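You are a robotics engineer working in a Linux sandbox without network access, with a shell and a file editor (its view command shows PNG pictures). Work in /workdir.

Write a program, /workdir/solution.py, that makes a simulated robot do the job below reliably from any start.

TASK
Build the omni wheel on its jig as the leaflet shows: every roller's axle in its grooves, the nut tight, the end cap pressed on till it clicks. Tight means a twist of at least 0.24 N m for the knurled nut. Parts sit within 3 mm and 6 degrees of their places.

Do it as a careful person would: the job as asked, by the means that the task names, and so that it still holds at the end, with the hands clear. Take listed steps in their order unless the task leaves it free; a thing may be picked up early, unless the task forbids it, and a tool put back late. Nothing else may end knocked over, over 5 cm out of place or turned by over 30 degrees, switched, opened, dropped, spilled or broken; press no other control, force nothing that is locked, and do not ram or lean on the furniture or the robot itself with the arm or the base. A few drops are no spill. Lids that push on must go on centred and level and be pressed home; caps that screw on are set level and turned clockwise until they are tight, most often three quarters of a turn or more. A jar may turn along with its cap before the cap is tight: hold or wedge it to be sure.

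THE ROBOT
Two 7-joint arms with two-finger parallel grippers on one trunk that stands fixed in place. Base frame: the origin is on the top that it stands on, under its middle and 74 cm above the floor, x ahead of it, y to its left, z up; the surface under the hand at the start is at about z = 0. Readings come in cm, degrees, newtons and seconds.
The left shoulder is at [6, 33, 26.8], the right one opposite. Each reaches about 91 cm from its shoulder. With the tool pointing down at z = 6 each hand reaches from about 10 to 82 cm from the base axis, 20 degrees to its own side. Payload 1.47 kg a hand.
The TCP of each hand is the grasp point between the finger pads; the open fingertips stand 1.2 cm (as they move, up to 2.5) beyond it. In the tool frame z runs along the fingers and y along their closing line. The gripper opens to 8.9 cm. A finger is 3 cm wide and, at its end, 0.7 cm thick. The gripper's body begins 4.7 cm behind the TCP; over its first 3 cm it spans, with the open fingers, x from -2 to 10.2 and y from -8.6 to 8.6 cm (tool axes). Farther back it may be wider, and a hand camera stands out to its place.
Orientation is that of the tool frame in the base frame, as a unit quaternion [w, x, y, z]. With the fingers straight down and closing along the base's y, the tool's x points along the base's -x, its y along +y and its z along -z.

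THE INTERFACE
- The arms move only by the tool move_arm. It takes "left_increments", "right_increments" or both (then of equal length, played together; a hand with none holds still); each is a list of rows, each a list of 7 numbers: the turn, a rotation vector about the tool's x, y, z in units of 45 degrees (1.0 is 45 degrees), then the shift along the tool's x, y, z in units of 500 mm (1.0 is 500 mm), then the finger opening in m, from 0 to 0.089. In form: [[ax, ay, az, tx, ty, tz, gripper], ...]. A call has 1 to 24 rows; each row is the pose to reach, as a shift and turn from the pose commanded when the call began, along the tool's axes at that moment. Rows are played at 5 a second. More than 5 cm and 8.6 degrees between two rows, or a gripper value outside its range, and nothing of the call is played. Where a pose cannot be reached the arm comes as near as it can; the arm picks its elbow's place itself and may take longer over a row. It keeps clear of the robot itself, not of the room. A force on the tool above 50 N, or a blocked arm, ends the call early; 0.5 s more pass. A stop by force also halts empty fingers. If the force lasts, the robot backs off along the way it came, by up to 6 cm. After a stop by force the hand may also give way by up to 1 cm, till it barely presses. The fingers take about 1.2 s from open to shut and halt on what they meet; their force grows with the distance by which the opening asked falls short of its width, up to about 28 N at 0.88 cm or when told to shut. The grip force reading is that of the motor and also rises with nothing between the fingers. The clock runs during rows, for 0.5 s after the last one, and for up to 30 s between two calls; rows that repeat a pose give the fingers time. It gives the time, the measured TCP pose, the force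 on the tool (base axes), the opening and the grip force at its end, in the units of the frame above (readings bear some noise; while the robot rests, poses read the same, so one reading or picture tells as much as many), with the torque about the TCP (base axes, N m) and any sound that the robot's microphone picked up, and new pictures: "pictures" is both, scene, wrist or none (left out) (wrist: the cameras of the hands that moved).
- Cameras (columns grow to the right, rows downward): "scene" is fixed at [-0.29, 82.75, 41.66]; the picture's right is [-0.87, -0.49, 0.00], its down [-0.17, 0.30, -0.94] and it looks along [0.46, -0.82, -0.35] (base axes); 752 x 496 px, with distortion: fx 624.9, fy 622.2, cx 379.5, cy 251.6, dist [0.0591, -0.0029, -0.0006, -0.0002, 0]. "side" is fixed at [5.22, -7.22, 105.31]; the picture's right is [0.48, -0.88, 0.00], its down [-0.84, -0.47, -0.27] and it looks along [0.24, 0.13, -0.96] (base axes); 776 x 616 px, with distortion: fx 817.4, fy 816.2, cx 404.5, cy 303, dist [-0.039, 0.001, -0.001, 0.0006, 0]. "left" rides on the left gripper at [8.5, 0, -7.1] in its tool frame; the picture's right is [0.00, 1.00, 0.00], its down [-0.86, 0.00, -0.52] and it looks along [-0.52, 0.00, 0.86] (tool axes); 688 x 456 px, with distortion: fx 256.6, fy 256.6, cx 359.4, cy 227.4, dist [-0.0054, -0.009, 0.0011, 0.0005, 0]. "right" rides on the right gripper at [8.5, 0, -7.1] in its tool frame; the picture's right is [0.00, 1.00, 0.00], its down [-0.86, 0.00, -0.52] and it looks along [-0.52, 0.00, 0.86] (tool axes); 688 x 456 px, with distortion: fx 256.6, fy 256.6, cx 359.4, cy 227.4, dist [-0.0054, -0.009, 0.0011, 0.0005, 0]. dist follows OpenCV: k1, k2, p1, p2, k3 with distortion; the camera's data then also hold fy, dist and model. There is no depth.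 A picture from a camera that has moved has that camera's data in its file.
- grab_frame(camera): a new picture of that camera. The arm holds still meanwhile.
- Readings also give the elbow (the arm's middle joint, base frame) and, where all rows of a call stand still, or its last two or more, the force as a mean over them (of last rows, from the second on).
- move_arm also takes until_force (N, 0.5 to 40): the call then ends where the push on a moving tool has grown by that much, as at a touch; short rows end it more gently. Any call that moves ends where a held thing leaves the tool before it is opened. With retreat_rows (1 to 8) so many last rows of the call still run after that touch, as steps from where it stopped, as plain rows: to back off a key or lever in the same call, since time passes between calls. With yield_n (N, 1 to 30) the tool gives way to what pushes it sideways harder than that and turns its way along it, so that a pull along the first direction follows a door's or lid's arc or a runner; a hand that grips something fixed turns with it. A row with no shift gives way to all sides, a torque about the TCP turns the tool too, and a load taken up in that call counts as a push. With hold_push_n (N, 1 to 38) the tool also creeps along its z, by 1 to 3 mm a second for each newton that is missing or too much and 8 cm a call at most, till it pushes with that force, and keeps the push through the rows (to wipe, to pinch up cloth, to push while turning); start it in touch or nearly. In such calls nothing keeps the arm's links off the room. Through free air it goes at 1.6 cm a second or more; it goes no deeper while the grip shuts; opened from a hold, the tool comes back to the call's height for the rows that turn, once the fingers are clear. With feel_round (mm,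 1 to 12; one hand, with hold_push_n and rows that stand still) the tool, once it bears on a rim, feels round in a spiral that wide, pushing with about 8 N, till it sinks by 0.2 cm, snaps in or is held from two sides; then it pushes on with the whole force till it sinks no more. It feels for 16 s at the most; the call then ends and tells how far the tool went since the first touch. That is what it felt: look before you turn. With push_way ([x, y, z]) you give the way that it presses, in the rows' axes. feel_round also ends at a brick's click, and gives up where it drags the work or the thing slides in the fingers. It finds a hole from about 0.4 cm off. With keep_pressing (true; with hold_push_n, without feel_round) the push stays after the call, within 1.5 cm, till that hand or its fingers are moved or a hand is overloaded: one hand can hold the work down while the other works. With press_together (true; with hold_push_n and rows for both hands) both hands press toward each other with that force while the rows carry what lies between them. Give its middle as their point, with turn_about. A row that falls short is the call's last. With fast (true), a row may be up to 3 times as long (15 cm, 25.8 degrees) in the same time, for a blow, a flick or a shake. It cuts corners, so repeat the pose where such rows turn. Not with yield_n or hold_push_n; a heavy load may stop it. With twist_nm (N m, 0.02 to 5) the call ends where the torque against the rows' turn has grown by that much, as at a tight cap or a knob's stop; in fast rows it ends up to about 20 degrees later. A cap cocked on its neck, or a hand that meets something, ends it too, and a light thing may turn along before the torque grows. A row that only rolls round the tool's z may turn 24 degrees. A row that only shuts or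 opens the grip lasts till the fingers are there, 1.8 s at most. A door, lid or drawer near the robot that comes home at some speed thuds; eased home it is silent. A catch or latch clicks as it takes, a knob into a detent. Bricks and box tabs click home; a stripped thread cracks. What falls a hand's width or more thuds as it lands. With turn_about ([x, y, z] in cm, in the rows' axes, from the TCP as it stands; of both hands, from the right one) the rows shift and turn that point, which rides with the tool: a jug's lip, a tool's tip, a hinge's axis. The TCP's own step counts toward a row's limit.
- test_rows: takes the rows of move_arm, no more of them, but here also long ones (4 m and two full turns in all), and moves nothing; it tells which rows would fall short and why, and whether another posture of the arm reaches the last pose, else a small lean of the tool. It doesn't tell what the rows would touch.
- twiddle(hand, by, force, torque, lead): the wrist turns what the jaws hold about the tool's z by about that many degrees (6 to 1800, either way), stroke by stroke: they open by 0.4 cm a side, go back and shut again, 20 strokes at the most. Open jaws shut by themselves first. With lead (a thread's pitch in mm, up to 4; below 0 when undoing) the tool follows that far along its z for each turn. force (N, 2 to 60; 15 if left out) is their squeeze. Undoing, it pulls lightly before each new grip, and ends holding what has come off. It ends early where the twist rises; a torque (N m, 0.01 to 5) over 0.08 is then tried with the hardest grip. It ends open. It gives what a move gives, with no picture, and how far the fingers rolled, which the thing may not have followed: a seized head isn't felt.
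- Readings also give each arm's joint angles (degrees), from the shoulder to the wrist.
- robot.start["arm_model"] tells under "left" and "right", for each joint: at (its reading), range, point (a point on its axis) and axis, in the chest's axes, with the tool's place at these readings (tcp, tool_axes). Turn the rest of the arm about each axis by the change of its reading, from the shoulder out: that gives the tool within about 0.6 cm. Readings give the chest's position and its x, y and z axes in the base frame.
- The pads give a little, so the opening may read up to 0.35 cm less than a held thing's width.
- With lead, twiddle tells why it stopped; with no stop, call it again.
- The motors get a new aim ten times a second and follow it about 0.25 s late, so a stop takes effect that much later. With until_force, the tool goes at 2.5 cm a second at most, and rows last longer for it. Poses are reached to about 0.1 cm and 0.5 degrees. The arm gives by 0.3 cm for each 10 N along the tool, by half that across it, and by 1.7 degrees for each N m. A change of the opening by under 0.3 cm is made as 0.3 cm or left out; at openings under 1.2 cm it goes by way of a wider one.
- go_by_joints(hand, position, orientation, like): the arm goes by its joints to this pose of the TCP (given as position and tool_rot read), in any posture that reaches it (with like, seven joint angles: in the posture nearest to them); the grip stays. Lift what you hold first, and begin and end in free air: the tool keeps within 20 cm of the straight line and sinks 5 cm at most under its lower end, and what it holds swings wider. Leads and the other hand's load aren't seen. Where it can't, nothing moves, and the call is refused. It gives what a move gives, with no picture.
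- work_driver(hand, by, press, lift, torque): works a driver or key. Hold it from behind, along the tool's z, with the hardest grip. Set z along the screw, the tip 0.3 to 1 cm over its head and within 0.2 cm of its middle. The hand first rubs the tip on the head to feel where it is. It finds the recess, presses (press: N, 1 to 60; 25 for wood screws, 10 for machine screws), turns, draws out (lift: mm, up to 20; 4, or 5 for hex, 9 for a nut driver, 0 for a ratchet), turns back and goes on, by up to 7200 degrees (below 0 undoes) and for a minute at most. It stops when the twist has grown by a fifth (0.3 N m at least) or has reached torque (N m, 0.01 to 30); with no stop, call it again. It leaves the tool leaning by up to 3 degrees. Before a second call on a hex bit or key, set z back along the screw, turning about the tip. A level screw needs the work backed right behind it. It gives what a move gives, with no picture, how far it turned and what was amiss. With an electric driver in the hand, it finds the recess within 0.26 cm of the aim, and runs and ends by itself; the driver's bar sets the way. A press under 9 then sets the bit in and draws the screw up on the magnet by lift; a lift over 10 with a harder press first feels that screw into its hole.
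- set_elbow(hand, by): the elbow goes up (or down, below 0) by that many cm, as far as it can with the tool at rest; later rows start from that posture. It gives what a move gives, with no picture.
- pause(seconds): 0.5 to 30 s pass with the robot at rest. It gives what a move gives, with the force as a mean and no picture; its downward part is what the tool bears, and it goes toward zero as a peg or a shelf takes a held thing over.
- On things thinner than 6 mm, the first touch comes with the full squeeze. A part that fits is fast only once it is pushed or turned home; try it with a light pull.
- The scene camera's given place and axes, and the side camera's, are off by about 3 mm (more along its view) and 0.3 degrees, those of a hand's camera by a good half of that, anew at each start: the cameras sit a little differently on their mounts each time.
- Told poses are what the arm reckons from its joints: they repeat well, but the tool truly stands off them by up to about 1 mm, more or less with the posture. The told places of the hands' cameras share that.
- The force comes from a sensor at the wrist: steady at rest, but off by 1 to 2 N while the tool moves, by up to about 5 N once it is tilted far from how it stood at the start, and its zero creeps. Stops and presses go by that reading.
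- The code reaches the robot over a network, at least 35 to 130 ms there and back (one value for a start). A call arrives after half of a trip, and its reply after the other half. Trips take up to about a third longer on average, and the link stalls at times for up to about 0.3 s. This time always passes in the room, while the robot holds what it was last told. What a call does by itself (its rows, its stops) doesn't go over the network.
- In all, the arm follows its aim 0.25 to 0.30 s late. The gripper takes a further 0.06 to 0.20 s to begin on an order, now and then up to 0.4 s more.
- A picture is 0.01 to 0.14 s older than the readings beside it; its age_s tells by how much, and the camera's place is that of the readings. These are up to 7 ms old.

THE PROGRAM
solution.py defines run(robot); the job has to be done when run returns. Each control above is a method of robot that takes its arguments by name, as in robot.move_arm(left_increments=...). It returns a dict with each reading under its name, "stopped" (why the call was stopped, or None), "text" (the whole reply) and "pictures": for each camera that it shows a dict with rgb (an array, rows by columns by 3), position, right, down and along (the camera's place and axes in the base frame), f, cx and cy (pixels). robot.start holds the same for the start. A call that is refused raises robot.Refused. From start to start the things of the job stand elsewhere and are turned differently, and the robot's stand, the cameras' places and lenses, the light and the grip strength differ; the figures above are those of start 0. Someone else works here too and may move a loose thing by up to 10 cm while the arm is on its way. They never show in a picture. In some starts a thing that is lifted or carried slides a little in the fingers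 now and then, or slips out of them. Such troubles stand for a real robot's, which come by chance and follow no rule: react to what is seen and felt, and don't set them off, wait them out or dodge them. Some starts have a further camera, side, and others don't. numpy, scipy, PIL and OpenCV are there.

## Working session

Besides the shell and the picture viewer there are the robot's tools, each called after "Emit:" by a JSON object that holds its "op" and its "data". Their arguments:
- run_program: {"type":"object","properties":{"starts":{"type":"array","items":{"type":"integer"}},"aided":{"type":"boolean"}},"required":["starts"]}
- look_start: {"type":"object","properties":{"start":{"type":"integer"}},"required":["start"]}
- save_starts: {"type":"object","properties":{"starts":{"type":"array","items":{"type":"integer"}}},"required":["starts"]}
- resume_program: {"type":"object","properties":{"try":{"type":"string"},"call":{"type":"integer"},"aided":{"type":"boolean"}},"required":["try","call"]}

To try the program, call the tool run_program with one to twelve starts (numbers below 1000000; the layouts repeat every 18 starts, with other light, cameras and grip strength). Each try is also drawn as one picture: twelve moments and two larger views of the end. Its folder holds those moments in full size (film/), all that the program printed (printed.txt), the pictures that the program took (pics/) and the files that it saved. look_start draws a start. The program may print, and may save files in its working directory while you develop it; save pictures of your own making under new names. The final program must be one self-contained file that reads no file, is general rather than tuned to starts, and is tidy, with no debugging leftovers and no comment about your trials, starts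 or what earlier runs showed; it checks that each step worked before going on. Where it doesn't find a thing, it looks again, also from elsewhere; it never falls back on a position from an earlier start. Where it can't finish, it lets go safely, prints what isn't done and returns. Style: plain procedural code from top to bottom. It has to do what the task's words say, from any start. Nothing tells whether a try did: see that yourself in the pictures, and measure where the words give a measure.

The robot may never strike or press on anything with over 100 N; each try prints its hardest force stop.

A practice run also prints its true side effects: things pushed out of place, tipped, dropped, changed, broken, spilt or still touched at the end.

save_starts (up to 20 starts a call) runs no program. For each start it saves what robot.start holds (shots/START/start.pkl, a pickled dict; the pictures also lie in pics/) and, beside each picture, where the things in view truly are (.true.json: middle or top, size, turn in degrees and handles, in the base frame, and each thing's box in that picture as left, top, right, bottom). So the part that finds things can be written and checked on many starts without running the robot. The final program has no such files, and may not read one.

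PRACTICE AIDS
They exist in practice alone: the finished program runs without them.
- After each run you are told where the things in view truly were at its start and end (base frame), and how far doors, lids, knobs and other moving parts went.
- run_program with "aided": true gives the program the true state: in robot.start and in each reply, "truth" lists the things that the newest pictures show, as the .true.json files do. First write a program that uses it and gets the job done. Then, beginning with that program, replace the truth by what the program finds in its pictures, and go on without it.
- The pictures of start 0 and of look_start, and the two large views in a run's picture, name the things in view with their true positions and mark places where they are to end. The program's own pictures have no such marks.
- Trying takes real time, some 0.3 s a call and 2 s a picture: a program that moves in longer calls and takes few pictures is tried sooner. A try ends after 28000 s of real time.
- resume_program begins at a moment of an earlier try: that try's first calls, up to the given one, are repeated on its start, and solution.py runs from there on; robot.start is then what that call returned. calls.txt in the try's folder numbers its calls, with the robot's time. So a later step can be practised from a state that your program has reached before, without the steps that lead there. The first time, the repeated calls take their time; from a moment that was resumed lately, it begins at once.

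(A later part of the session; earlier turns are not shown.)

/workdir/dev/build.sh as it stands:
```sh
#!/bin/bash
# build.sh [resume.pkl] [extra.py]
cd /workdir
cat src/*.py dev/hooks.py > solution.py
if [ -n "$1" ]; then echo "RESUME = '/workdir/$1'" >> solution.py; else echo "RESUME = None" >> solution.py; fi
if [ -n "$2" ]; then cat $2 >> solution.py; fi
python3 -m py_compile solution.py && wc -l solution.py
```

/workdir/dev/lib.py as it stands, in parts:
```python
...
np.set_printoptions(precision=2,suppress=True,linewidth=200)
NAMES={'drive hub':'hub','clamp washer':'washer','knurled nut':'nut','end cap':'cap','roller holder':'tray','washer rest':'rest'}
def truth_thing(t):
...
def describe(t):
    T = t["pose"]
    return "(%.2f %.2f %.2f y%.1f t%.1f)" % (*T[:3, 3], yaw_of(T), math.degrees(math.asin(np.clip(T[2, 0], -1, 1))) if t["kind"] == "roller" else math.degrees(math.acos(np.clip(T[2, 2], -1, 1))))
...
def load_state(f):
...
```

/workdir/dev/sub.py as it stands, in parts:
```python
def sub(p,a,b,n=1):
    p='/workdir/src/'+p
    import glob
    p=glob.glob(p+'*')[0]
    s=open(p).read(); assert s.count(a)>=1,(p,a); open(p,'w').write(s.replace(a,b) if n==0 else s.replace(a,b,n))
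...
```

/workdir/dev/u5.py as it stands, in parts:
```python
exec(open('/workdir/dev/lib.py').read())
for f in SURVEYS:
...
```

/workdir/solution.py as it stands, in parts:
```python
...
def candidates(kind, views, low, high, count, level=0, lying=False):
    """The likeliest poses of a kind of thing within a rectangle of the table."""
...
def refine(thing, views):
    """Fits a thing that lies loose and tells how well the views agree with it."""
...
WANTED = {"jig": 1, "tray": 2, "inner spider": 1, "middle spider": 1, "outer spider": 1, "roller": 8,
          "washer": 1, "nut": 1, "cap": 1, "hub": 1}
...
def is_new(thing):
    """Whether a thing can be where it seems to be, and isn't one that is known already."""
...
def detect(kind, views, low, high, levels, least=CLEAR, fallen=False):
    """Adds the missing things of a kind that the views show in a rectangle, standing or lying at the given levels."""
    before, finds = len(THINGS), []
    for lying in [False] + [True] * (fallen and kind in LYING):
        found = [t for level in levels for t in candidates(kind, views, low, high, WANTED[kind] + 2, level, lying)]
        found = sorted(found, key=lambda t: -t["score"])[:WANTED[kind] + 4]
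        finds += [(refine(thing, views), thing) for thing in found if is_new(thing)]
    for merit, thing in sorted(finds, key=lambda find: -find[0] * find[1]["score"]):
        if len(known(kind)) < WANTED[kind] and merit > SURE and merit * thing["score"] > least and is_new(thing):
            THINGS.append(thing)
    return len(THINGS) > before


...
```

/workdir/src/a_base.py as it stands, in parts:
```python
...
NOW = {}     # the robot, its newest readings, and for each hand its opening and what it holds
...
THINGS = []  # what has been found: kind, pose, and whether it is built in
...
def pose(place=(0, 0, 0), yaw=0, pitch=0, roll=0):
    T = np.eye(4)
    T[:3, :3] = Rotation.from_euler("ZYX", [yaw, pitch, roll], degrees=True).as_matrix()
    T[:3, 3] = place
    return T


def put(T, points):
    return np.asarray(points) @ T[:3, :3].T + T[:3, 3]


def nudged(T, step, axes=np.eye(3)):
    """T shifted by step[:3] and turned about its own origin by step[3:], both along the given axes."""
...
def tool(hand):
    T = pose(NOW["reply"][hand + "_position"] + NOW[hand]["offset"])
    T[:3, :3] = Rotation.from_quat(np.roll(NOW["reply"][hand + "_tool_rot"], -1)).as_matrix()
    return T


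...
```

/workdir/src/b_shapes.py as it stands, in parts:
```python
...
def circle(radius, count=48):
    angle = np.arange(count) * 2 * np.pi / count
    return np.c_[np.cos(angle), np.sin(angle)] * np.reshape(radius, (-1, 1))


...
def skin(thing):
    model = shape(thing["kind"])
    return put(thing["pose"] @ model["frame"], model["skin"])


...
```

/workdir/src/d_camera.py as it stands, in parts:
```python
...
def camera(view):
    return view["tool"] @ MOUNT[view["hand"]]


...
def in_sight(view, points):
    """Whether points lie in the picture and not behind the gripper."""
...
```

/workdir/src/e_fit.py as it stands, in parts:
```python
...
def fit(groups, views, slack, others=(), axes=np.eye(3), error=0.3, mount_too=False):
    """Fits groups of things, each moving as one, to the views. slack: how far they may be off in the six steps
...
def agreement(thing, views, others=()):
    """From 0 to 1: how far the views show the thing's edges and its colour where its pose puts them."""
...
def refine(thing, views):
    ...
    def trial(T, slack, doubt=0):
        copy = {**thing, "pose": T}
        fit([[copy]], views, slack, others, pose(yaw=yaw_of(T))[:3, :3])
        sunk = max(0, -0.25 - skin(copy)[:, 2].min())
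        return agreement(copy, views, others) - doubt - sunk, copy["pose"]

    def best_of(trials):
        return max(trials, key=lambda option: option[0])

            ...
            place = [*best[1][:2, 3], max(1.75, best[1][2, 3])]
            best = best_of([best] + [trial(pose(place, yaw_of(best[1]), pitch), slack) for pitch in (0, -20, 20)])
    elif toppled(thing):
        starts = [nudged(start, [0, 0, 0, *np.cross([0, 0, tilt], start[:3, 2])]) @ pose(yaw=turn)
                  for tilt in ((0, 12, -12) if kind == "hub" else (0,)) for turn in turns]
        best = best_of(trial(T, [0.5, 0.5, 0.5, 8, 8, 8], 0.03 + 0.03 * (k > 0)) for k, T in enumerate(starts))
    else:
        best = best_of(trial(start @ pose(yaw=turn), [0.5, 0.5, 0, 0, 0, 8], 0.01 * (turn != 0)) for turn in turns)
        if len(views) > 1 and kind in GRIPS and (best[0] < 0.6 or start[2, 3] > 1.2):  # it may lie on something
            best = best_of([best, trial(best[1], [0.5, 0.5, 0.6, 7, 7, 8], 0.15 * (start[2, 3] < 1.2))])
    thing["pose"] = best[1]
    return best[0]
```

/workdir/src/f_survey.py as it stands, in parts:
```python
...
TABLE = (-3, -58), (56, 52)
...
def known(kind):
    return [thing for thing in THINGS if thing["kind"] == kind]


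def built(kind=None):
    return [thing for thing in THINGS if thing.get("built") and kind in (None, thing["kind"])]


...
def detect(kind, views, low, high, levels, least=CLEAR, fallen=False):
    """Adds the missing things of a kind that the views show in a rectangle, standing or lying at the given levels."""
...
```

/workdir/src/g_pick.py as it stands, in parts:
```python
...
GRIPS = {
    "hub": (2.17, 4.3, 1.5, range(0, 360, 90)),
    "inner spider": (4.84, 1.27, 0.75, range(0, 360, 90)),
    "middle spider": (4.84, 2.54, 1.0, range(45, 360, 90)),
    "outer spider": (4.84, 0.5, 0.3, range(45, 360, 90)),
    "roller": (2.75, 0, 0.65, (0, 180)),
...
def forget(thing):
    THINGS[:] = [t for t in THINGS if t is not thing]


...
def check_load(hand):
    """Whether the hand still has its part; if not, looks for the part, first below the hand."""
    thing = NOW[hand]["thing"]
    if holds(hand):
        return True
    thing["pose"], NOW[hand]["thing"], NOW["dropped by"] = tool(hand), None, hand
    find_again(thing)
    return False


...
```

View /workdir/runs/039_start210/film.png

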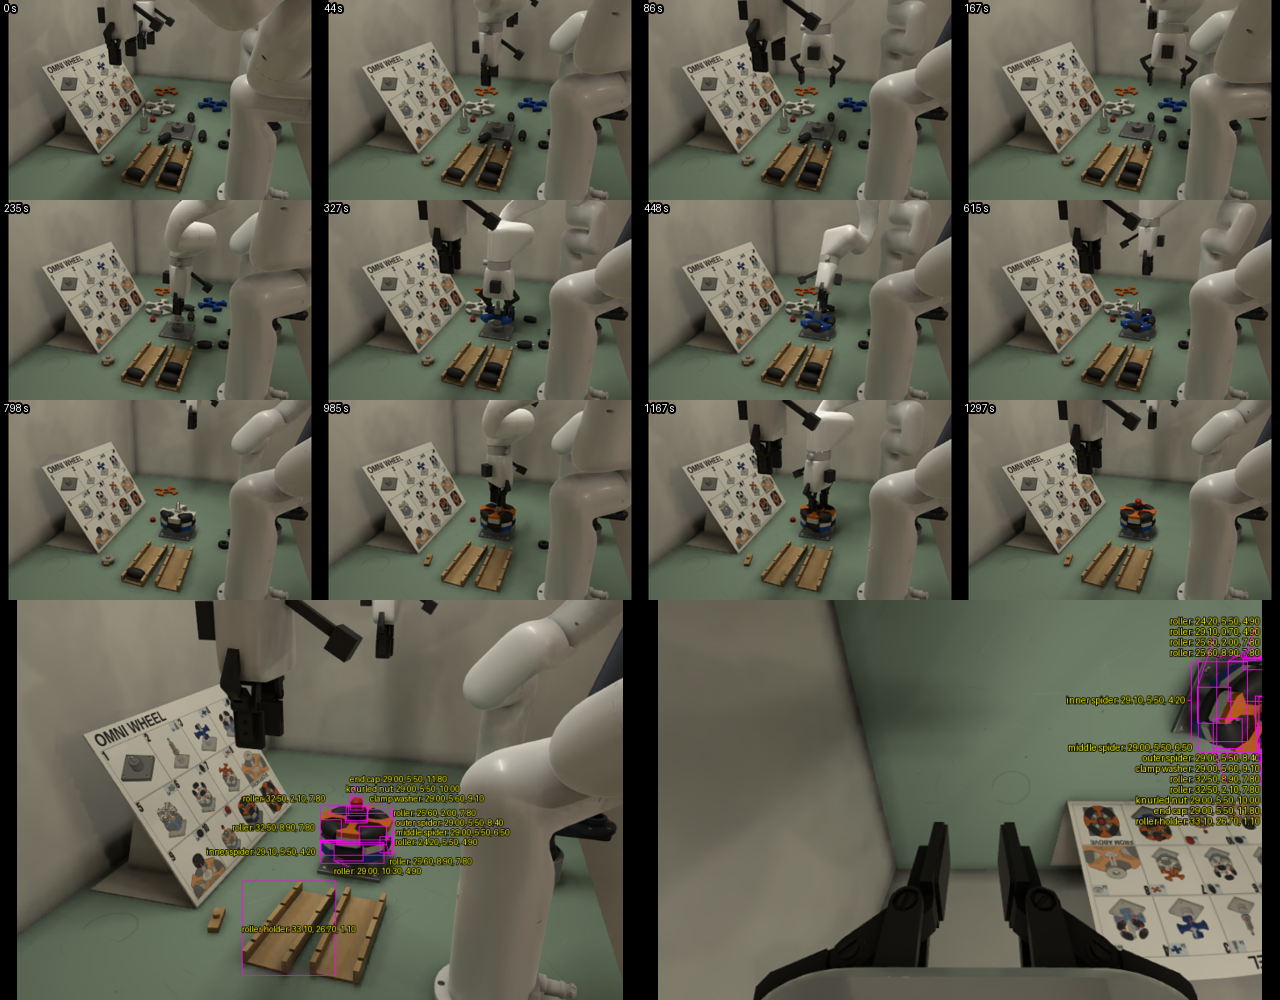

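```bash
cd /workdir && cat dev/x_stress.py dev/cat.py; ls runs/038_start144 | grep -v "^c" | tr '\n' ' '; echo; ls runs/038_start145 | grep "^d[567]" | tr '\n' ' '; python3 dev/cat.py 400 3 '038_start144/d1[68]*_pick?.jpg' '038_start144/d2*_pick?.jpg' '038_start145/d641_pick?.jpg' '038_start145/d66*_pick?.jpg'
```

```text
_travel = travel
_RNG = []
def travel(hand, *poses):
    if NOW[hand]["thing"] and holds(hand):
        if not _RNG: _RNG.append(np.random.default_rng(int(abs(built()[0]["pose"][0, 3]) * 1e5)))
        rng = _RNG[0]
        if rng.random() < 0.14:
            park(other(hand)); lift(hand)
            here = aimed(hand); way = (above(poses[0]) - here)[:3, 3] * [1, 1, 0]
            s = rng.uniform(0, 0.9)
            if norm(way) > 1:
                move(hand, nudged(here, way * s))
                log("NOTE FORCED DROP", NOW[hand]["thing"]["kind"], tool(hand)[:3, 3])
                move(hand, nudged(aimed(hand), way / norm(way) * 8), opening=min(8.9, NOW[hand]["closed"] + 1.2), step=2.0)
                call("pause", seconds=1)
    return _travel(hand, *poses)
import sys,glob,cv2,numpy as np
# cat.py size cols files... -> pics/a.png
size,cols=int(sys.argv[1]),int(sys.argv[2])
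fs=[f for p in sys.argv[3:] for f in sorted(glob.glob('/workdir/runs/'+p))]
ims=[cv2.imread(f) for f in fs]
ims=[cv2.resize(i,(size,int(size*ims[0].shape[0]/ims[0].shape[1])),interpolation=cv2.INTER_AREA) for i in ims]
while len(ims)%cols: ims.append(ims[0]*0)
cv2.imwrite('/workdir/pics/a.png',np.vstack([np.hstack(ims[k:k+cols]) for k in range(0,len(ims),cols)]))
print([f.split('/')[-1] for f in fs])
d055_pick.pkl d055_pick0.jpg d055_pick1.jpg d063_aside.pkl d063_aside0.jpg d076_pick.pkl d076_pick0.jpg d076_pick1.jpg d091_search.pkl d091_search0.jpg d091_search1.jpg d091_search2.jpg d098_pick.pkl d098_pick0.jpg d098_pick1.jpg d113_search.pkl d113_search0.jpg d113_search1.jpg d113_search2.jpg d119_pick.pkl d119_pick0.jpg d119_pick1.jpg d134_search.pkl d134_search0.jpg d134_search1.jpg d134_search2.jpg d134_search3.jpg d134_search4.jpg d134_search5.jpg d148_search.pkl d148_search0.jpg d148_search1.jpg d148_search2.jpg d148_search3.jpg d148_search4.jpg d148_search5.jpg d162_search.pkl d162_search0.jpg d162_search1.jpg d162_search2.jpg d162_search3.jpg d162_search4.jpg d162_search5.jpg d169_pick.pkl d169_pick0.jpg d169_pick1.jpg d180_pick.pkl d180_pick0.jpg d180_pick1.jpg d198_search.pkl d198_search0.jpg d198_search1.jpg d198_search2.jpg d198_search3.jpg d198_search4.jpg d198_search5.jpg d212_search.pkl d212_search0.jpg d212_search1.jpg d212_search2.jpg d212_search3.jpg d212_search4.jpg d212_search5.jpg d226_search.pkl d226_search0.jpg d226_search1.jpg d226_search2.jpg d226_search3.jpg d226_search4.jpg d226_search5.jpg d233_pick.pkl d233_pick0.jpg d233_pick1.jpg d241_search.pkl d241_search0.jpg d241_search1.jpg d241_search2.jpg d247_pick.pkl d247_pick0.jpg d247_pick1.jpg d256_search.pkl d256_search0.jpg d256_search1.jpg d256_search2.jpg film film.png joints.txt log.txt pics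 printed.txt solution.py 
d503_insert.pkl d503_insert0.jpg d506_insert.pkl d506_insert0.jpg d516_placed.pkl d516_placed0.jpg d516_placed1.jpg d520_pick.pkl d520_pick0.jpg d528_insert.pkl d528_insert0.jpg d531_insert.pkl d531_insert0.jpg d543_placed.pkl d543_placed0.jpg d543_placed1.jpg d547_pick.pkl d547_pick0.jpg d562_search.pkl d562_search0.jpg d562_search1.jpg d562_search2.jpg d576_search.pkl d576_search0.jpg d576_search1.jpg d576_search2.jpg d576_search3.jpg d576_search4.jpg d576_search5.jpg d590_search.pkl d590_search0.jpg d590_search1.jpg d590_search2.jpg d590_search3.jpg d590_search4.jpg d590_search5.jpg d604_search.pkl d604_search0.jpg d604_search1.jpg d604_search2.jpg d604_search3.jpg d604_search4.jpg d604_search5.jpg d633_search.pkl d633_search0.jpg d633_search1.jpg d633_search2.jpg d633_search3.jpg d633_search4.jpg d641_pick.pkl d641_pick0.jpg d641_pick1.jpg d655_search.pkl d655_search0.jpg d655_search1.jpg d655_search2.jpg d655_search3.jpg d655_search4.jpg d655_search5.jpg d669_search.pkl d669_search0.jpg d669_search1.jpg d669_search2.jpg d669_search3.jpg d669_search4.jpg d669_search5.jpg d683_search.pkl d683_search0.jpg d683_search1.jpg d683_search2.jpg d683_search3.jpg d683_search4.jpg d683_search5.jpg d712_search.pkl d712_search0.jpg d712_search1.jpg d712_search2.jpg d712_search3.jpg d712_search4.jpg ['d169_pick0.jpg', 'd169_pick1.jpg', 'd180_pick0.jpg', 'd180_pick1.jpg', 'd233_pick0.jpg', 'd233_pick1.jpg', 'd247_pick0.jpg', 'd247_pick1.jpg', 'd641_pick0.jpg', 'd641_pick1.jpg']
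```

View /workdir/pics/a.png

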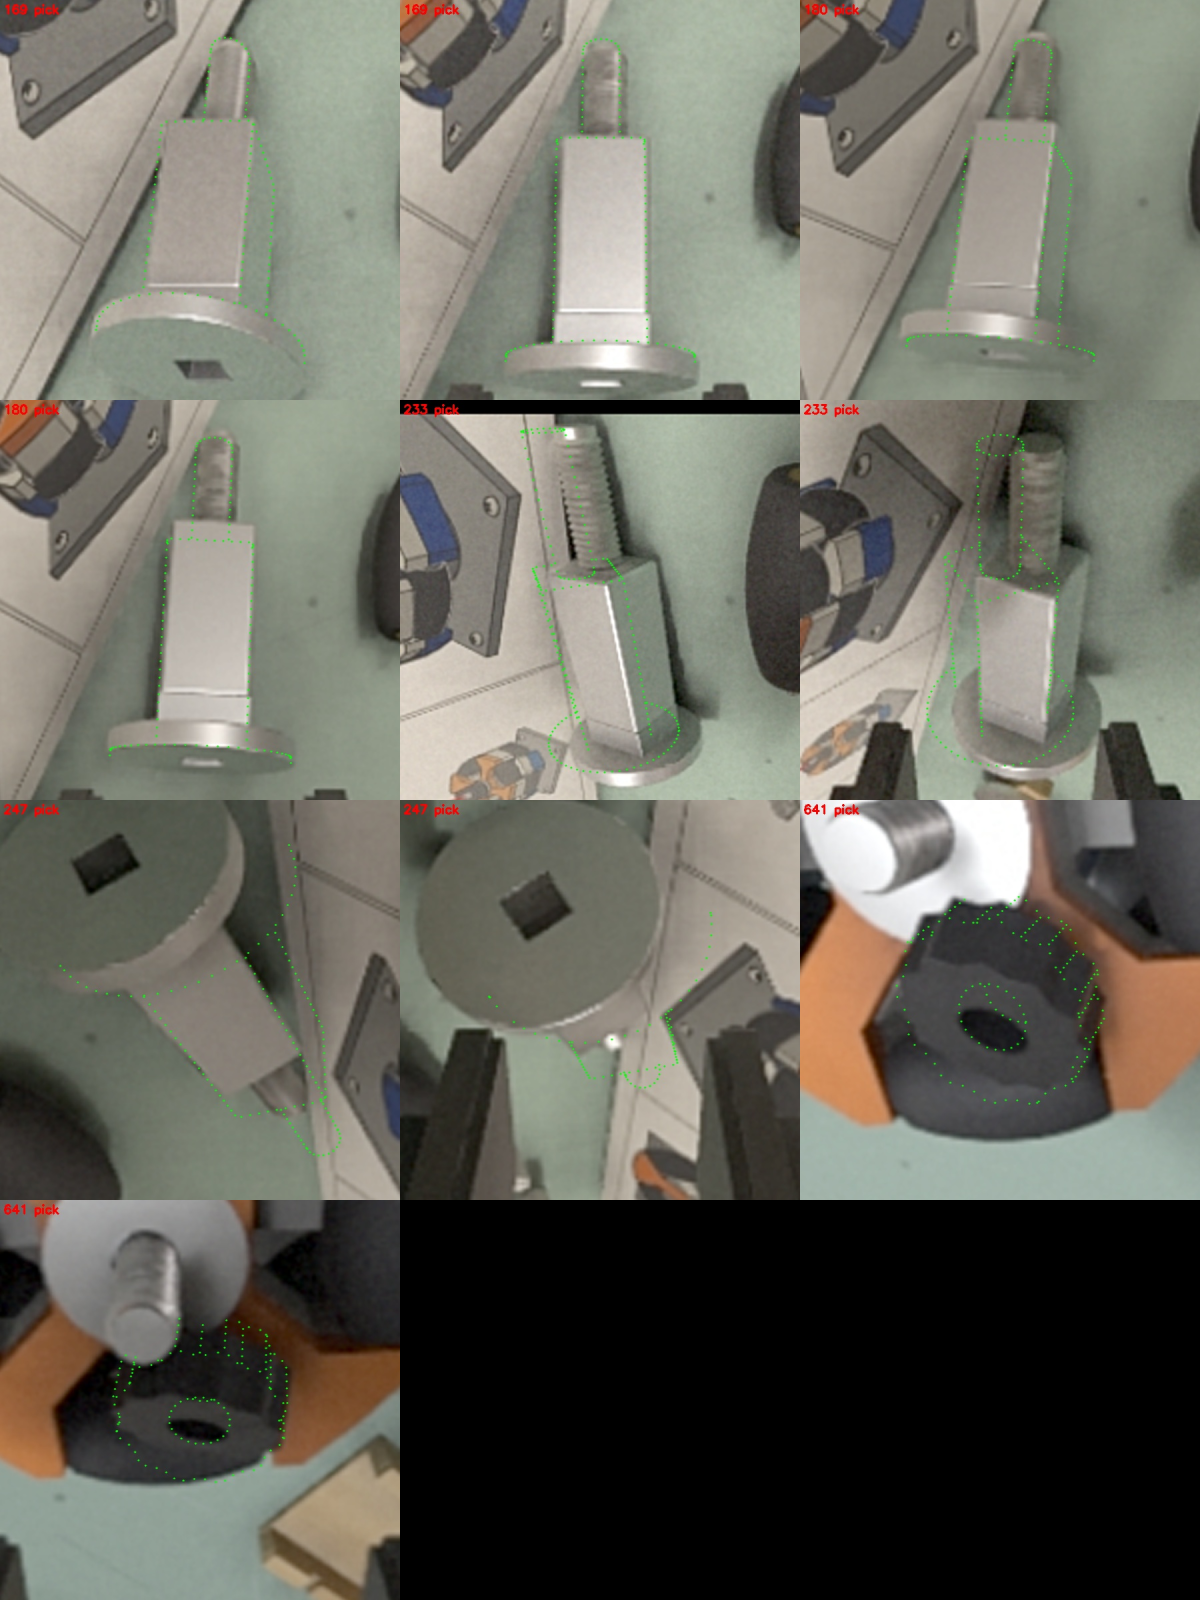

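```bash
cd /workdir && ls runs | cut -d_ -f1 | uniq -c | tr '\n' ' '; echo; python3 - <<'E'
import glob,re
n=0
for f in sorted(glob.glob('runs/0[23]*/log.txt')):
    L=open(f).read().splitlines()
    src=open(f.replace('log.txt','solution.py')).read()
    n+=1
    for i,l in enumerate(L):
        if 'left the tool' in l:
            nxt=[m for m in L[i:i+12] if 'LOST' in m]
            print(f.split('/')[1],l[:60].replace('      ',' '),'thud' in l,'|',nxt[0][18:80] if nxt else None)
print(n)
E
```

```text
      1 002       1 003       1 004       1 005       3 006       8 007       7 008       1 009       3 010       6 011       1 012       1 013       1 014       1 015       1 016       6 017       1 018       1 019       1 020       1 021       1 022       8 023       1 024       1 025       1 026       1 027       1 028       1 029       1 030       1 031       8 032       6 033       1 034       1 035      12 036       4 037       8 038      12 039 
023_start43 [83 t192 r235]  move_arm stopped=stopped in row 14 (lef False | None
023_start43 [221 t419 r411]  go_by_joints stopped=stopped (right ha True | ST roller (28.47 -4.90 19.99 y142.0 t3.0)
023_start43 [503 t910 r945]  move_arm stopped=stopped in row 5 (rig False | ST outer spider (47.00 -28.80 17.08 y71.8 t179.7)
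023_start52 [284 t516 r484]  move_arm stopped=stopped in row 5 (rig True | ST middle spider (35.44 -14.47 20.02 y-45.0 t179.9)
023_start53 [157 t289 r321]  go_by_joints stopped=stopped (left han True | ST roller (38.75 -3.41 20.84 y-164.5 t4.6)
032_start58 [450 t741 r647]  move_arm stopped=stopped in row 4 (lef False | ST outer spider (31.91 -22.04 15.63 y36.6 t179.9)
032_start71 [60 t130 r161]  go_by_joints stopped=stopped (right han True | T roller (39.01 -5.07 19.98 y-0.1 t-0.1)
033_start64 [379 t727 r791]  move_arm stopped=stopped in row 5 (lef False | ST middle spider (38.32 -6.18 20.03 y26.3 t179.9)
033_start66 [205 t395 r452]  go_by_joints stopped=stopped (left han True | ST roller (20.28 -0.62 19.98 y-33.2 t3.9)
033_start66 [256 t494 r531]  go_by_joints stopped=stopped (left han True | ST roller (22.53 -7.95 19.99 y0.4 t5.3)
037_start128 [502 t1064 r1294]  move_arm stopped=stopped in row 15 ( False | None
037_start128 [502 t1064 r1294]   turned back stopped in row 15 (left hand False | None
038_start140 [59 t137 r209]  move_arm stopped=stopped in row 5 (righ False | T roller (19.69 10.28 17.88 y93.6 t5.4)
038_start140 [468 t825 r866]  go_by_joints stopped=stopped (right ha True | ST outer spider (27.78 -28.28 20.23 y-94.2 t151.9)
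038_start140 [541 t946 r994]  move_arm stopped=stopped in row 3 (lef False | ST washer (44.32 26.15 20.00 y60.0 t179.8)
038_start143 [732 t1227 r1167]  move_arm stopped=stopped in row 1 (r False | LOST roller (24.41 -8.65 6.93 y179.8 t-5.0)
59
```

```bash
cd /workdir && cat > dev/t20.py <<'E'
exec(open('/workdir/dev/lib.py').read())
for name in ['d562_search','d576_search','d604_search','d641_pick']:
    views,things,truth=load_state('038_start145/%s.pkl'%name)
    print(name,[ (u['centre'],u.get('tilt'),u['yaw']) for u in truth if u['name']=='knurled nut'])
    for t in known('nut'): forget(t)
    start=pose([30.3,3.1,8.9]); 
    views = sorted(views, key=lambda v: (not in_sight(v, start[None, :3, 3])[0], norm((camera(v) - start)[:3, 3])))[:3]
    t0=time.time()
    for tx,ty in [(0,0)]+list(circle(28,6)):
      for turn in (0,15):
        mid=pose([0,0,.7])
        T=nudged(start@mid,[0,0,0,tx,ty,0])@inv(mid)@pose(yaw=turn)
        c={'kind':'nut','pose':T}
        fit([[c]],views,[.5,.5,.6,10,10,8],THINGS)
        print('  ',round(tx),round(ty),turn,describe(c),put(c['pose'],[0,0,.7]),round(agreement(c,views,THINGS),2))
    print(time.time()-t0)
E
python3 dev/t20.py
```

```text
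d562_search [([30.3, 3.1, 9.8], 35, -116.0)]
   0 0 0 (30.26 3.12 8.97 y1.3 t6.3) [30.19  3.09  9.67] 0.23
   0 0 15 (30.22 2.91 8.97 y13.3 t2.4) [30.23  2.94  9.67] 0.24
   28 0 0 (30.22 3.36 9.14 y3.3 t17.2) [30.18  3.16  9.81] 0.25
   28 0 15 (30.24 3.33 9.20 y14.0 t22.1) [30.21  3.07  9.85] 0.27
   14 24 0 (29.88 3.00 9.01 y-0.4 t34.2) [30.26  3.12  9.59] 0.46
   14 24 15 (29.89 2.92 9.07 y29.1 t34.2) [30.25  3.08  9.65] 0.5
   -14 24 0 (29.90 2.90 9.09 y-6.6 t34.2) [30.26  3.07  9.67] 0.5
   -14 24 15 (29.89 2.90 9.11 y24.9 t34.2) [30.24  3.07  9.69] 0.47
   -28 0 0 (30.26 2.84 9.08 y-7.2 t22.4) [30.31  3.1   9.72] 0.27
   -28 0 15 (30.33 2.79 9.16 y15.0 t25.5) [30.26  3.09  9.79] 0.26
   -14 -24 0 (30.56 2.92 9.10 y8.9 t31.0) [30.24  3.08  9.7 ] 0.28
   -14 -24 15 (30.47 2.86 9.04 y14.9 t25.0) [30.3   3.11  9.67] 0.26
   14 -24 0 (30.65 3.28 9.28 y-6.2 t33.3) [30.3   3.11  9.87] 0.28
   14 -24 15 (30.43 3.27 8.97 y20.3 t21.6) [30.25  3.08  9.62] 0.25
1.999979019165039
d576_search [([30.3, 3.1, 9.8], 35, -116.0)]
   0 0 0 (30.33 3.04 8.91 y0.0 t8.7) [30.22  3.04  9.6 ] 0.24
   0 0 15 (30.27 3.14 9.17 y19.4 t6.9) [30.27  3.06  9.87] 0.26
   28 0 0 (30.28 3.25 9.25 y-0.9 t15.1) [30.17  3.1   9.93] 0.25
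   28 0 15 (30.32 3.24 9.31 y18.4 t15.9) [30.25  3.06  9.98] 0.28
   14 24 0 (29.91 2.89 9.16 y-5.7 t34.0) [30.27  3.06  9.74] 0.57
   14 24 15 (29.94 3.11 9.15 y9.0 t28.6) [30.27  3.11  9.76] 0.35
   -14 24 0 (29.92 2.87 9.16 y-6.4 t34.3) [30.28  3.05  9.73] 0.56
   -14 24 15 (29.94 2.83 9.14 y13.2 t34.6) [30.29  3.02  9.72] 0.37
   -28 0 0 (29.95 2.88 9.16 y-5.2 t32.4) [30.28  3.06  9.75] 0.54
   -28 0 15 (30.30 2.83 9.13 y18.6 t18.2) [30.28  3.04  9.79] 0.26
   -14 -24 0 (30.57 2.91 9.15 y8.4 t30.6) [30.24  3.05  9.75] 0.3
   -14 -24 15 (30.51 2.96 9.05 y26.6 t19.4) [30.29  3.03  9.71] 0.23
   14 -24 0 (30.50 3.04 9.11 y0.6 t20.6) [30.25  3.05  9.77] 0.29
   14 -24 15 (30.51 3.21 9.22 y26.8 t25.0) [30.26  3.06  9.85] 0.28
1.7482044696807861
d604_search [([30.3, 3.1, 9.8], 35, -116.0)]
   0 0 0 (30.38 3.06 9.04 y2.6 t13.4) [30.52  3.13  9.72] 0.41
   0 0 15 (30.38 3.07 9.01 y21.0 t10.8) [30.51  3.12  9.7 ] 0.37
   28 0 0 (30.49 3.56 9.23 y5.5 t28.0) [30.48  3.23  9.85] 0.18
   28 0 15 (30.27 3.31 9.26 y20.4 t22.7) [30.33  3.05  9.91] 0.26
   14 24 0 (29.96 2.86 9.18 y-6.0 t32.7) [30.3   3.02  9.77] 0.58
   14 24 15 (29.96 2.87 9.19 y28.5 t32.8) [30.3   3.03  9.78] 0.59
   -14 24 0 (29.96 2.86 9.18 y-6.1 t32.8) [30.31  3.02  9.77] 0.58
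   -14 24 15 (29.96 2.85 9.19 y28.2 t32.8) [30.3   3.02  9.78] 0.59
   -28 0 0 (29.97 2.84 9.18 y-6.2 t32.5) [30.31  3.01  9.77] 0.59
   -28 0 15 (30.32 2.67 9.12 y9.8 t26.3) [30.47  2.94  9.75] 0.32
   -14 -24 0 (30.61 2.96 9.25 y6.5 t27.5) [30.3   3.05  9.87] 0.26
   -14 -24 15 (30.61 2.88 9.40 y20.1 t30.0) [30.32  3.07 10.01] 0.22
   14 -24 0 (30.57 3.04 9.18 y-0.2 t26.0) [30.27  3.    9.81] 0.24
   14 -24 15 (30.45 3.10 9.15 y24.8 t16.7) [30.28  2.99  9.82] 0.25
1.5890870094299316
d641_pick [([30.3, 3.1, 9.8], 35, -116.0)]
   0 0 0 (30.26 3.06 8.99 y2.4 t5.5) [30.19  3.08  9.69] 0.21
   0 0 15 (30.20 2.94 9.14 y16.0 t3.1) [30.18  2.98  9.84] 0.24
   28 0 0 (30.23 3.27 9.21 y-2.0 t22.2) [30.24  3.01  9.86] 0.24
   28 0 15 (30.33 3.31 9.19 y19.0 t22.1) [30.29  3.05  9.84] 0.26
   14 24 0 (30.04 3.07 9.05 y2.7 t21.5) [30.3   3.05  9.7 ] 0.25
   14 24 15 (30.07 3.13 9.02 y18.3 t23.0) [30.32  3.03  9.67] 0.23
   -14 24 0 (29.92 2.89 9.19 y-6.2 t34.4) [30.28  3.06  9.77] 0.68
   -14 24 15 (29.95 2.79 9.19 y13.7 t35.8) [30.31  3.    9.75] 0.4
   -28 0 0 (30.27 2.82 9.18 y5.3 t18.0) [30.18  3.02  9.84] 0.2
   -28 0 15 (30.28 2.84 9.20 y16.1 t20.6) [30.19  3.07  9.85] 0.19
   -14 -24 0 (30.52 3.04 8.90 y2.3 t19.5) [30.28  3.08  9.56] 0.19
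   -14 -24 15 (30.48 2.78 9.31 y17.1 t29.0) [30.21  2.98  9.92] 0.19
   14 -24 0 (30.70 3.16 8.93 y-4.9 t30.8) [30.36  3.07  9.53] 0.22
   14 -24 15 (30.71 3.13 8.94 y14.9 t34.8) [30.33  3.03  9.51] 0.21
1.136671543121338
```

```bash
cd /workdir && cat dev/sub.py && python3 - <<'E'
exec(open('dev/sub.py').read())
sub('e_', """        if len(views) > 1 and kind in GRIPS and (best[0] < 0.6 or start[2, 3] > 1.2):  # it may lie on something
            best = best_of([best, trial(best[1], [0.5, 0.5, 0.6, 7, 7, 8], 0.15 * (start[2, 3] < 1.2))])
""", """        if len(views) > 1 and kind in GRIPS and (best[0] < 0.6 or start[2, 3] > 1.2):  # it may lean on something
            tilts = [(0, 0), *circle(14 if "spider" in kind else 28, 8)[:8 * (best[0] < 0.45)]]
            starts = [nudged(best[1] @ pose([0, 0, 0.6]), [0, 0, 0, *tilt, 0]) @ pose([0, 0, -0.6]) for tilt in tilts]
            best = best_of([best] + [trial(T, [0.5, 0.5, 0.6, 8, 8, 8], 0.15 * (start[2, 3] < 1.2)) for T in starts])
""")
sub('g_', """    thing["pose"], NOW[hand]["thing"], NOW["dropped by"] = tool(hand), None, hand
""", """    print(f"The {thing['kind']} has slipped out of the fingers; looking for it.")
    thing["pose"], NOW[hand]["thing"], NOW["dropped by"] = tool(hand), None, hand
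""")
E
cat > dev/t21.py <<'E'
exec(open('/workdir/dev/lib.py').read())
import sys
for name in sys.argv[2:]:
    views,things,truth=load_state(name)
    kind=sys.argv[1]
    print(name,[ (u['centre'],u.get('tilt'),u['yaw']) for u in truth if NAMES.get(u['name'],u['name'])==kind])
    middle, top = built()[0]["pose"][:2, 3], max(skin(thing)[:, 2].max() for thing in built())
    areas = [(*TABLE, [0, 1.0]), (middle - 8, middle + 8, [*np.arange(0.8, top, 0.9)])]
    t0=time.time()
    print(any(detect(kind, views, *area, fallen=True) for area in areas), time.time()-t0)
E
python3 dev/t21.py nut 038_start145/d562_search.pkl 038_start145/d576_search.pkl 038_start145/d590_search.pkl 038_start145/d604_search.pkl 038_start145/d633_search.pkl
```

```text
def sub(p,a,b,n=1):
    p='/workdir/src/'+p
    import glob
    p=glob.glob(p+'*')[0]
    s=open(p).read(); assert s.count(a)>=1,(p,a); open(p,'w').write(s.replace(a,b) if n==0 else s.replace(a,b,n))
def swap(p,start,end,new):
    """replace from the text start up to (not including) the text end (None: end of file)"""
    import glob
    p=glob.glob('/workdir/src/'+p+'*')[0]
    s=open(p).read(); i=s.index(start); j=len(s) if end is None else s.index(end,i+1)
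    open(p,'w').write(s[:i]+new+s[j:])
038_start145/d562_search.pkl [([30.3, 3.1, 9.8], 35, -116.0)]
detect nut (34.76 2.51 0.00 y3.4 t0.0) score 0.99 merit 0.36
detect nut (34.05 2.23 1.00 y2.1 t0.0) score 0.94 merit 0.22
detect nut (35.20 1.40 1.70 y146.3 t90.0) score 0.97 merit 0.12
detect nut (29.90 2.91 9.09 y-6.4 t34.2) score 1.08 merit 0.50
detect nut (31.71 -3.13 9.10 y-0.7 t22.7) score 1.08 merit 0.23
True 12.497411489486694
038_start145/d576_search.pkl [([30.3, 3.1, 9.8], 35, -116.0)]
detect nut (50.12 -17.20 2.99 y-108.1 t96.2) score 0.83 merit 0.05
detect nut (49.80 -13.79 2.62 y119.9 t89.7) score 0.97 merit 0.02
detect nut (29.93 2.87 9.16 y-6.4 t34.2) score 1.06 merit 0.56
detect nut (25.98 3.38 9.57 y165.8 t78.2) score 1.13 merit 0.17
True 11.755257844924927
038_start145/d590_search.pkl [([30.3, 3.1, 9.8], 35, -116.0)]
detect nut (55.92 -20.91 2.63 y171.6 t83.3) score 0.86 merit 0.12
detect nut (55.67 -22.83 2.52 y79.9 t85.0) score 1.24 merit 0.08
detect nut (50.15 -17.33 2.89 y-145.6 t100.6) score 1.09 merit 0.07
detect nut (56.01 -23.62 1.68 y163.4 t96.1) score 0.94 merit 0.08
detect nut (34.90 -2.49 1.00 y7.5 t0.0) score 0.72 merit 0.04
detect nut (35.59 -2.60 -0.00 y2.3 t0.0) score 0.71 merit 0.01
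detect nut (35.82 3.20 0.00 y7.2 t0.0) score 0.69 merit 0.01
detect nut (32.65 -3.16 9.76 y-41.8 t94.2) score 1.04 merit 0.14
False 11.245670795440674
038_start145/d604_search.pkl [([30.3, 3.1, 9.8], 35, -116.0)]
detect nut (46.02 -57.71 2.78 y-69.1 t80.2) score 0.81 merit 0.09
detect nut (46.00 -57.58 2.16 y39.5 t92.9) score 0.81 merit 0.02
detect nut (-1.28 -58.17 1.61 y99.5 t93.0) score 0.81 merit 0.00
detect nut (29.98 2.85 9.18 y-5.4 t32.4) score 1.07 merit 0.59
detect nut (25.57 -3.74 9.92 y-73.6 t91.6) score 1.16 merit 0.20
True 8.959877014160156
038_start145/d633_search.pkl [([30.3, 3.1, 9.8], 35, -116.0)]
detect nut (28.34 4.82 1.00 y-2.9 t0.0) score 0.92 merit 0.49
detect nut (27.48 -4.68 1.73 y-85.0 t92.0) score 1.00 merit 0.23
detect nut (27.84 -3.20 2.66 y140.7 t90.1) score 0.97 merit 0.22
detect nut (28.22 -3.55 1.26 y25.4 t28.9) score 0.89 merit 0.12
detect nut (26.80 3.60 2.70 y146.3 t90.0) score 0.98 merit -0.03
detect nut (24.48 3.85 11.92 y0.9 t30.7) score 1.12 merit 0.34
detect nut (24.96 3.28 9.38 y18.4 t27.8) score 1.11 merit 0.33
detect nut (25.16 3.56 9.51 y5.7 t34.2) score 1.16 merit 0.31
detect nut (24.44 3.89 11.91 y1.4 t28.6) score 1.19 merit 0.27
detect nut (24.53 4.84 9.91 y87.3 t94.3) score 1.11 merit 0.26
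detect nut (24.75 4.76 9.76 y20.2 t86.6) score 1.15 merit 0.21
detect nut (23.87 4.81 11.49 y82.1 t93.5) score 1.16 merit 0.20
False 10.76391053199768
```

```bash
cd /workdir && python3 - <<'E'
exec(open('dev/sub.py').read())
sub('f_', """        found = [t for level in levels for t in candidates(kind, views, low, high, WANTED[kind] + 2, level, lying)]
        found = sorted(found, key=lambda t: -t["score"])[:WANTED[kind] + 4]
        finds += [(refine(thing, views), thing) for thing in found if is_new(thing)]
""", """        found = [t for level in levels for t in candidates(kind, views, low, high, WANTED[kind] + 3, level, lying)]
        found = sorted(filter(is_new, found), key=lambda t: -t["score"])[:WANTED[kind] + 3]
        finds += [(refine(thing, views), thing) for thing in found]
""")
E
python3 dev/t21.py nut 038_start145/d562_search.pkl 038_start145/d590_search.pkl 038_start145/d633_search.pkl; dev/build.sh; wc -l solution.py
```

```text
038_start145/d562_search.pkl [([30.3, 3.1, 9.8], 35, -116.0)]
detect nut (34.76 2.51 0.00 y3.4 t0.0) score 0.99 merit 0.36
detect nut (34.05 2.23 1.00 y2.1 t0.0) score 0.94 merit 0.22
detect nut (25.77 -2.92 1.00 y-3.2 t0.0) score 0.67 merit 0.22
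detect nut (35.20 1.40 1.70 y146.3 t90.0) score 0.97 merit 0.12
detect nut (-0.15 -57.26 1.61 y-84.3 t85.7) score 0.89 merit 0.05
detect nut (29.90 2.91 9.09 y-6.4 t34.2) score 1.08 merit 0.50
detect nut (29.86 3.10 9.25 y11.2 t33.3) score 1.04 merit 0.35
detect nut (31.71 -3.13 9.10 y-0.7 t22.7) score 1.08 merit 0.23
detect nut (25.42 -3.50 10.56 y-92.2 t94.5) score 1.11 merit 0.19
detect nut (25.22 4.24 10.65 y103.3 t97.7) score 1.13 merit 0.18
detect nut (32.30 -3.70 10.67 y39.2 t88.3) score 1.02 merit 0.18
detect nut (34.39 2.35 0.80 y16.8 t0.0) score 0.97 merit 0.18
detect nut (25.32 -3.27 11.47 y127.0 t89.4) score 1.00 merit 0.13
True 16.699445247650146
038_start145/d590_search.pkl [([30.3, 3.1, 9.8], 35, -116.0)]
detect nut (55.92 -20.91 2.63 y171.6 t83.3) score 0.86 merit 0.12
detect nut (55.67 -22.83 2.52 y79.9 t85.0) score 1.24 merit 0.08
detect nut (50.15 -17.33 2.89 y-145.6 t100.6) score 1.09 merit 0.07
detect nut (56.01 -23.62 1.68 y163.4 t96.1) score 0.94 merit 0.08
detect nut (34.90 -2.49 1.00 y7.5 t0.0) score 0.72 merit 0.04
detect nut (35.59 -2.60 -0.00 y2.3 t0.0) score 0.71 merit 0.01
detect nut (35.82 3.20 0.00 y7.2 t0.0) score 0.69 merit 0.01
detect nut (35.92 2.11 1.00 y-1.0 t0.0) score 0.68 merit 0.00
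detect nut (29.92 2.89 9.09 y-6.0 t34.1) score 0.96 merit 0.52
detect nut (25.32 3.78 9.18 y2.9 t38.2) score 0.88 merit 0.24
detect nut (24.46 4.65 10.41 y-176.2 t97.8) score 0.97 merit 0.21
detect nut (26.14 -3.51 9.25 y21.1 t39.3) score 0.86 merit 0.20
detect nut (31.24 3.46 10.04 y2.8 t26.0) score 0.88 merit 0.20
detect nut (32.65 -3.16 9.76 y-41.8 t94.2) score 1.04 merit 0.14
detect nut (25.27 -3.28 9.70 y139.4 t89.5) score 0.95 merit 0.14
detect nut (32.20 4.11 9.64 y150.5 t88.8) score 0.95 merit 0.10
True 18.54000759124756
038_start145/d633_search.pkl [([30.3, 3.1, 9.8], 35, -116.0)]
detect nut (28.34 4.82 1.00 y-2.9 t0.0) score 0.92 merit 0.49
detect nut (27.48 -4.68 1.73 y-85.0 t92.0) score 1.00 merit 0.23
detect nut (27.84 -3.20 2.66 y140.7 t90.1) score 0.97 merit 0.22
detect nut (28.22 -3.55 1.26 y25.4 t28.9) score 0.89 merit 0.12
detect nut (27.00 5.60 2.70 y40.0 t90.0) score 0.96 merit 0.05
detect nut (26.80 3.60 2.70 y146.3 t90.0) score 0.98 merit -0.03
detect nut (24.48 3.85 11.92 y0.9 t30.7) score 1.12 merit 0.34
detect nut (24.96 3.28 9.38 y18.4 t27.8) score 1.11 merit 0.33
detect nut (25.16 3.56 9.51 y5.7 t34.2) score 1.16 merit 0.31
detect nut (24.44 3.89 11.91 y1.4 t28.6) score 1.19 merit 0.27
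detect nut (24.53 4.84 9.91 y87.3 t94.3) score 1.11 merit 0.26
detect nut (24.75 4.76 9.76 y20.2 t86.6) score 1.15 merit 0.21
detect nut (23.87 4.81 11.49 y82.1 t93.5) score 1.16 merit 0.20
detect nut (23.28 4.86 13.01 y103.2 t94.8) score 1.10 merit 0.15
False 9.989383459091187
1801 solution.py
1801 solution.py
```

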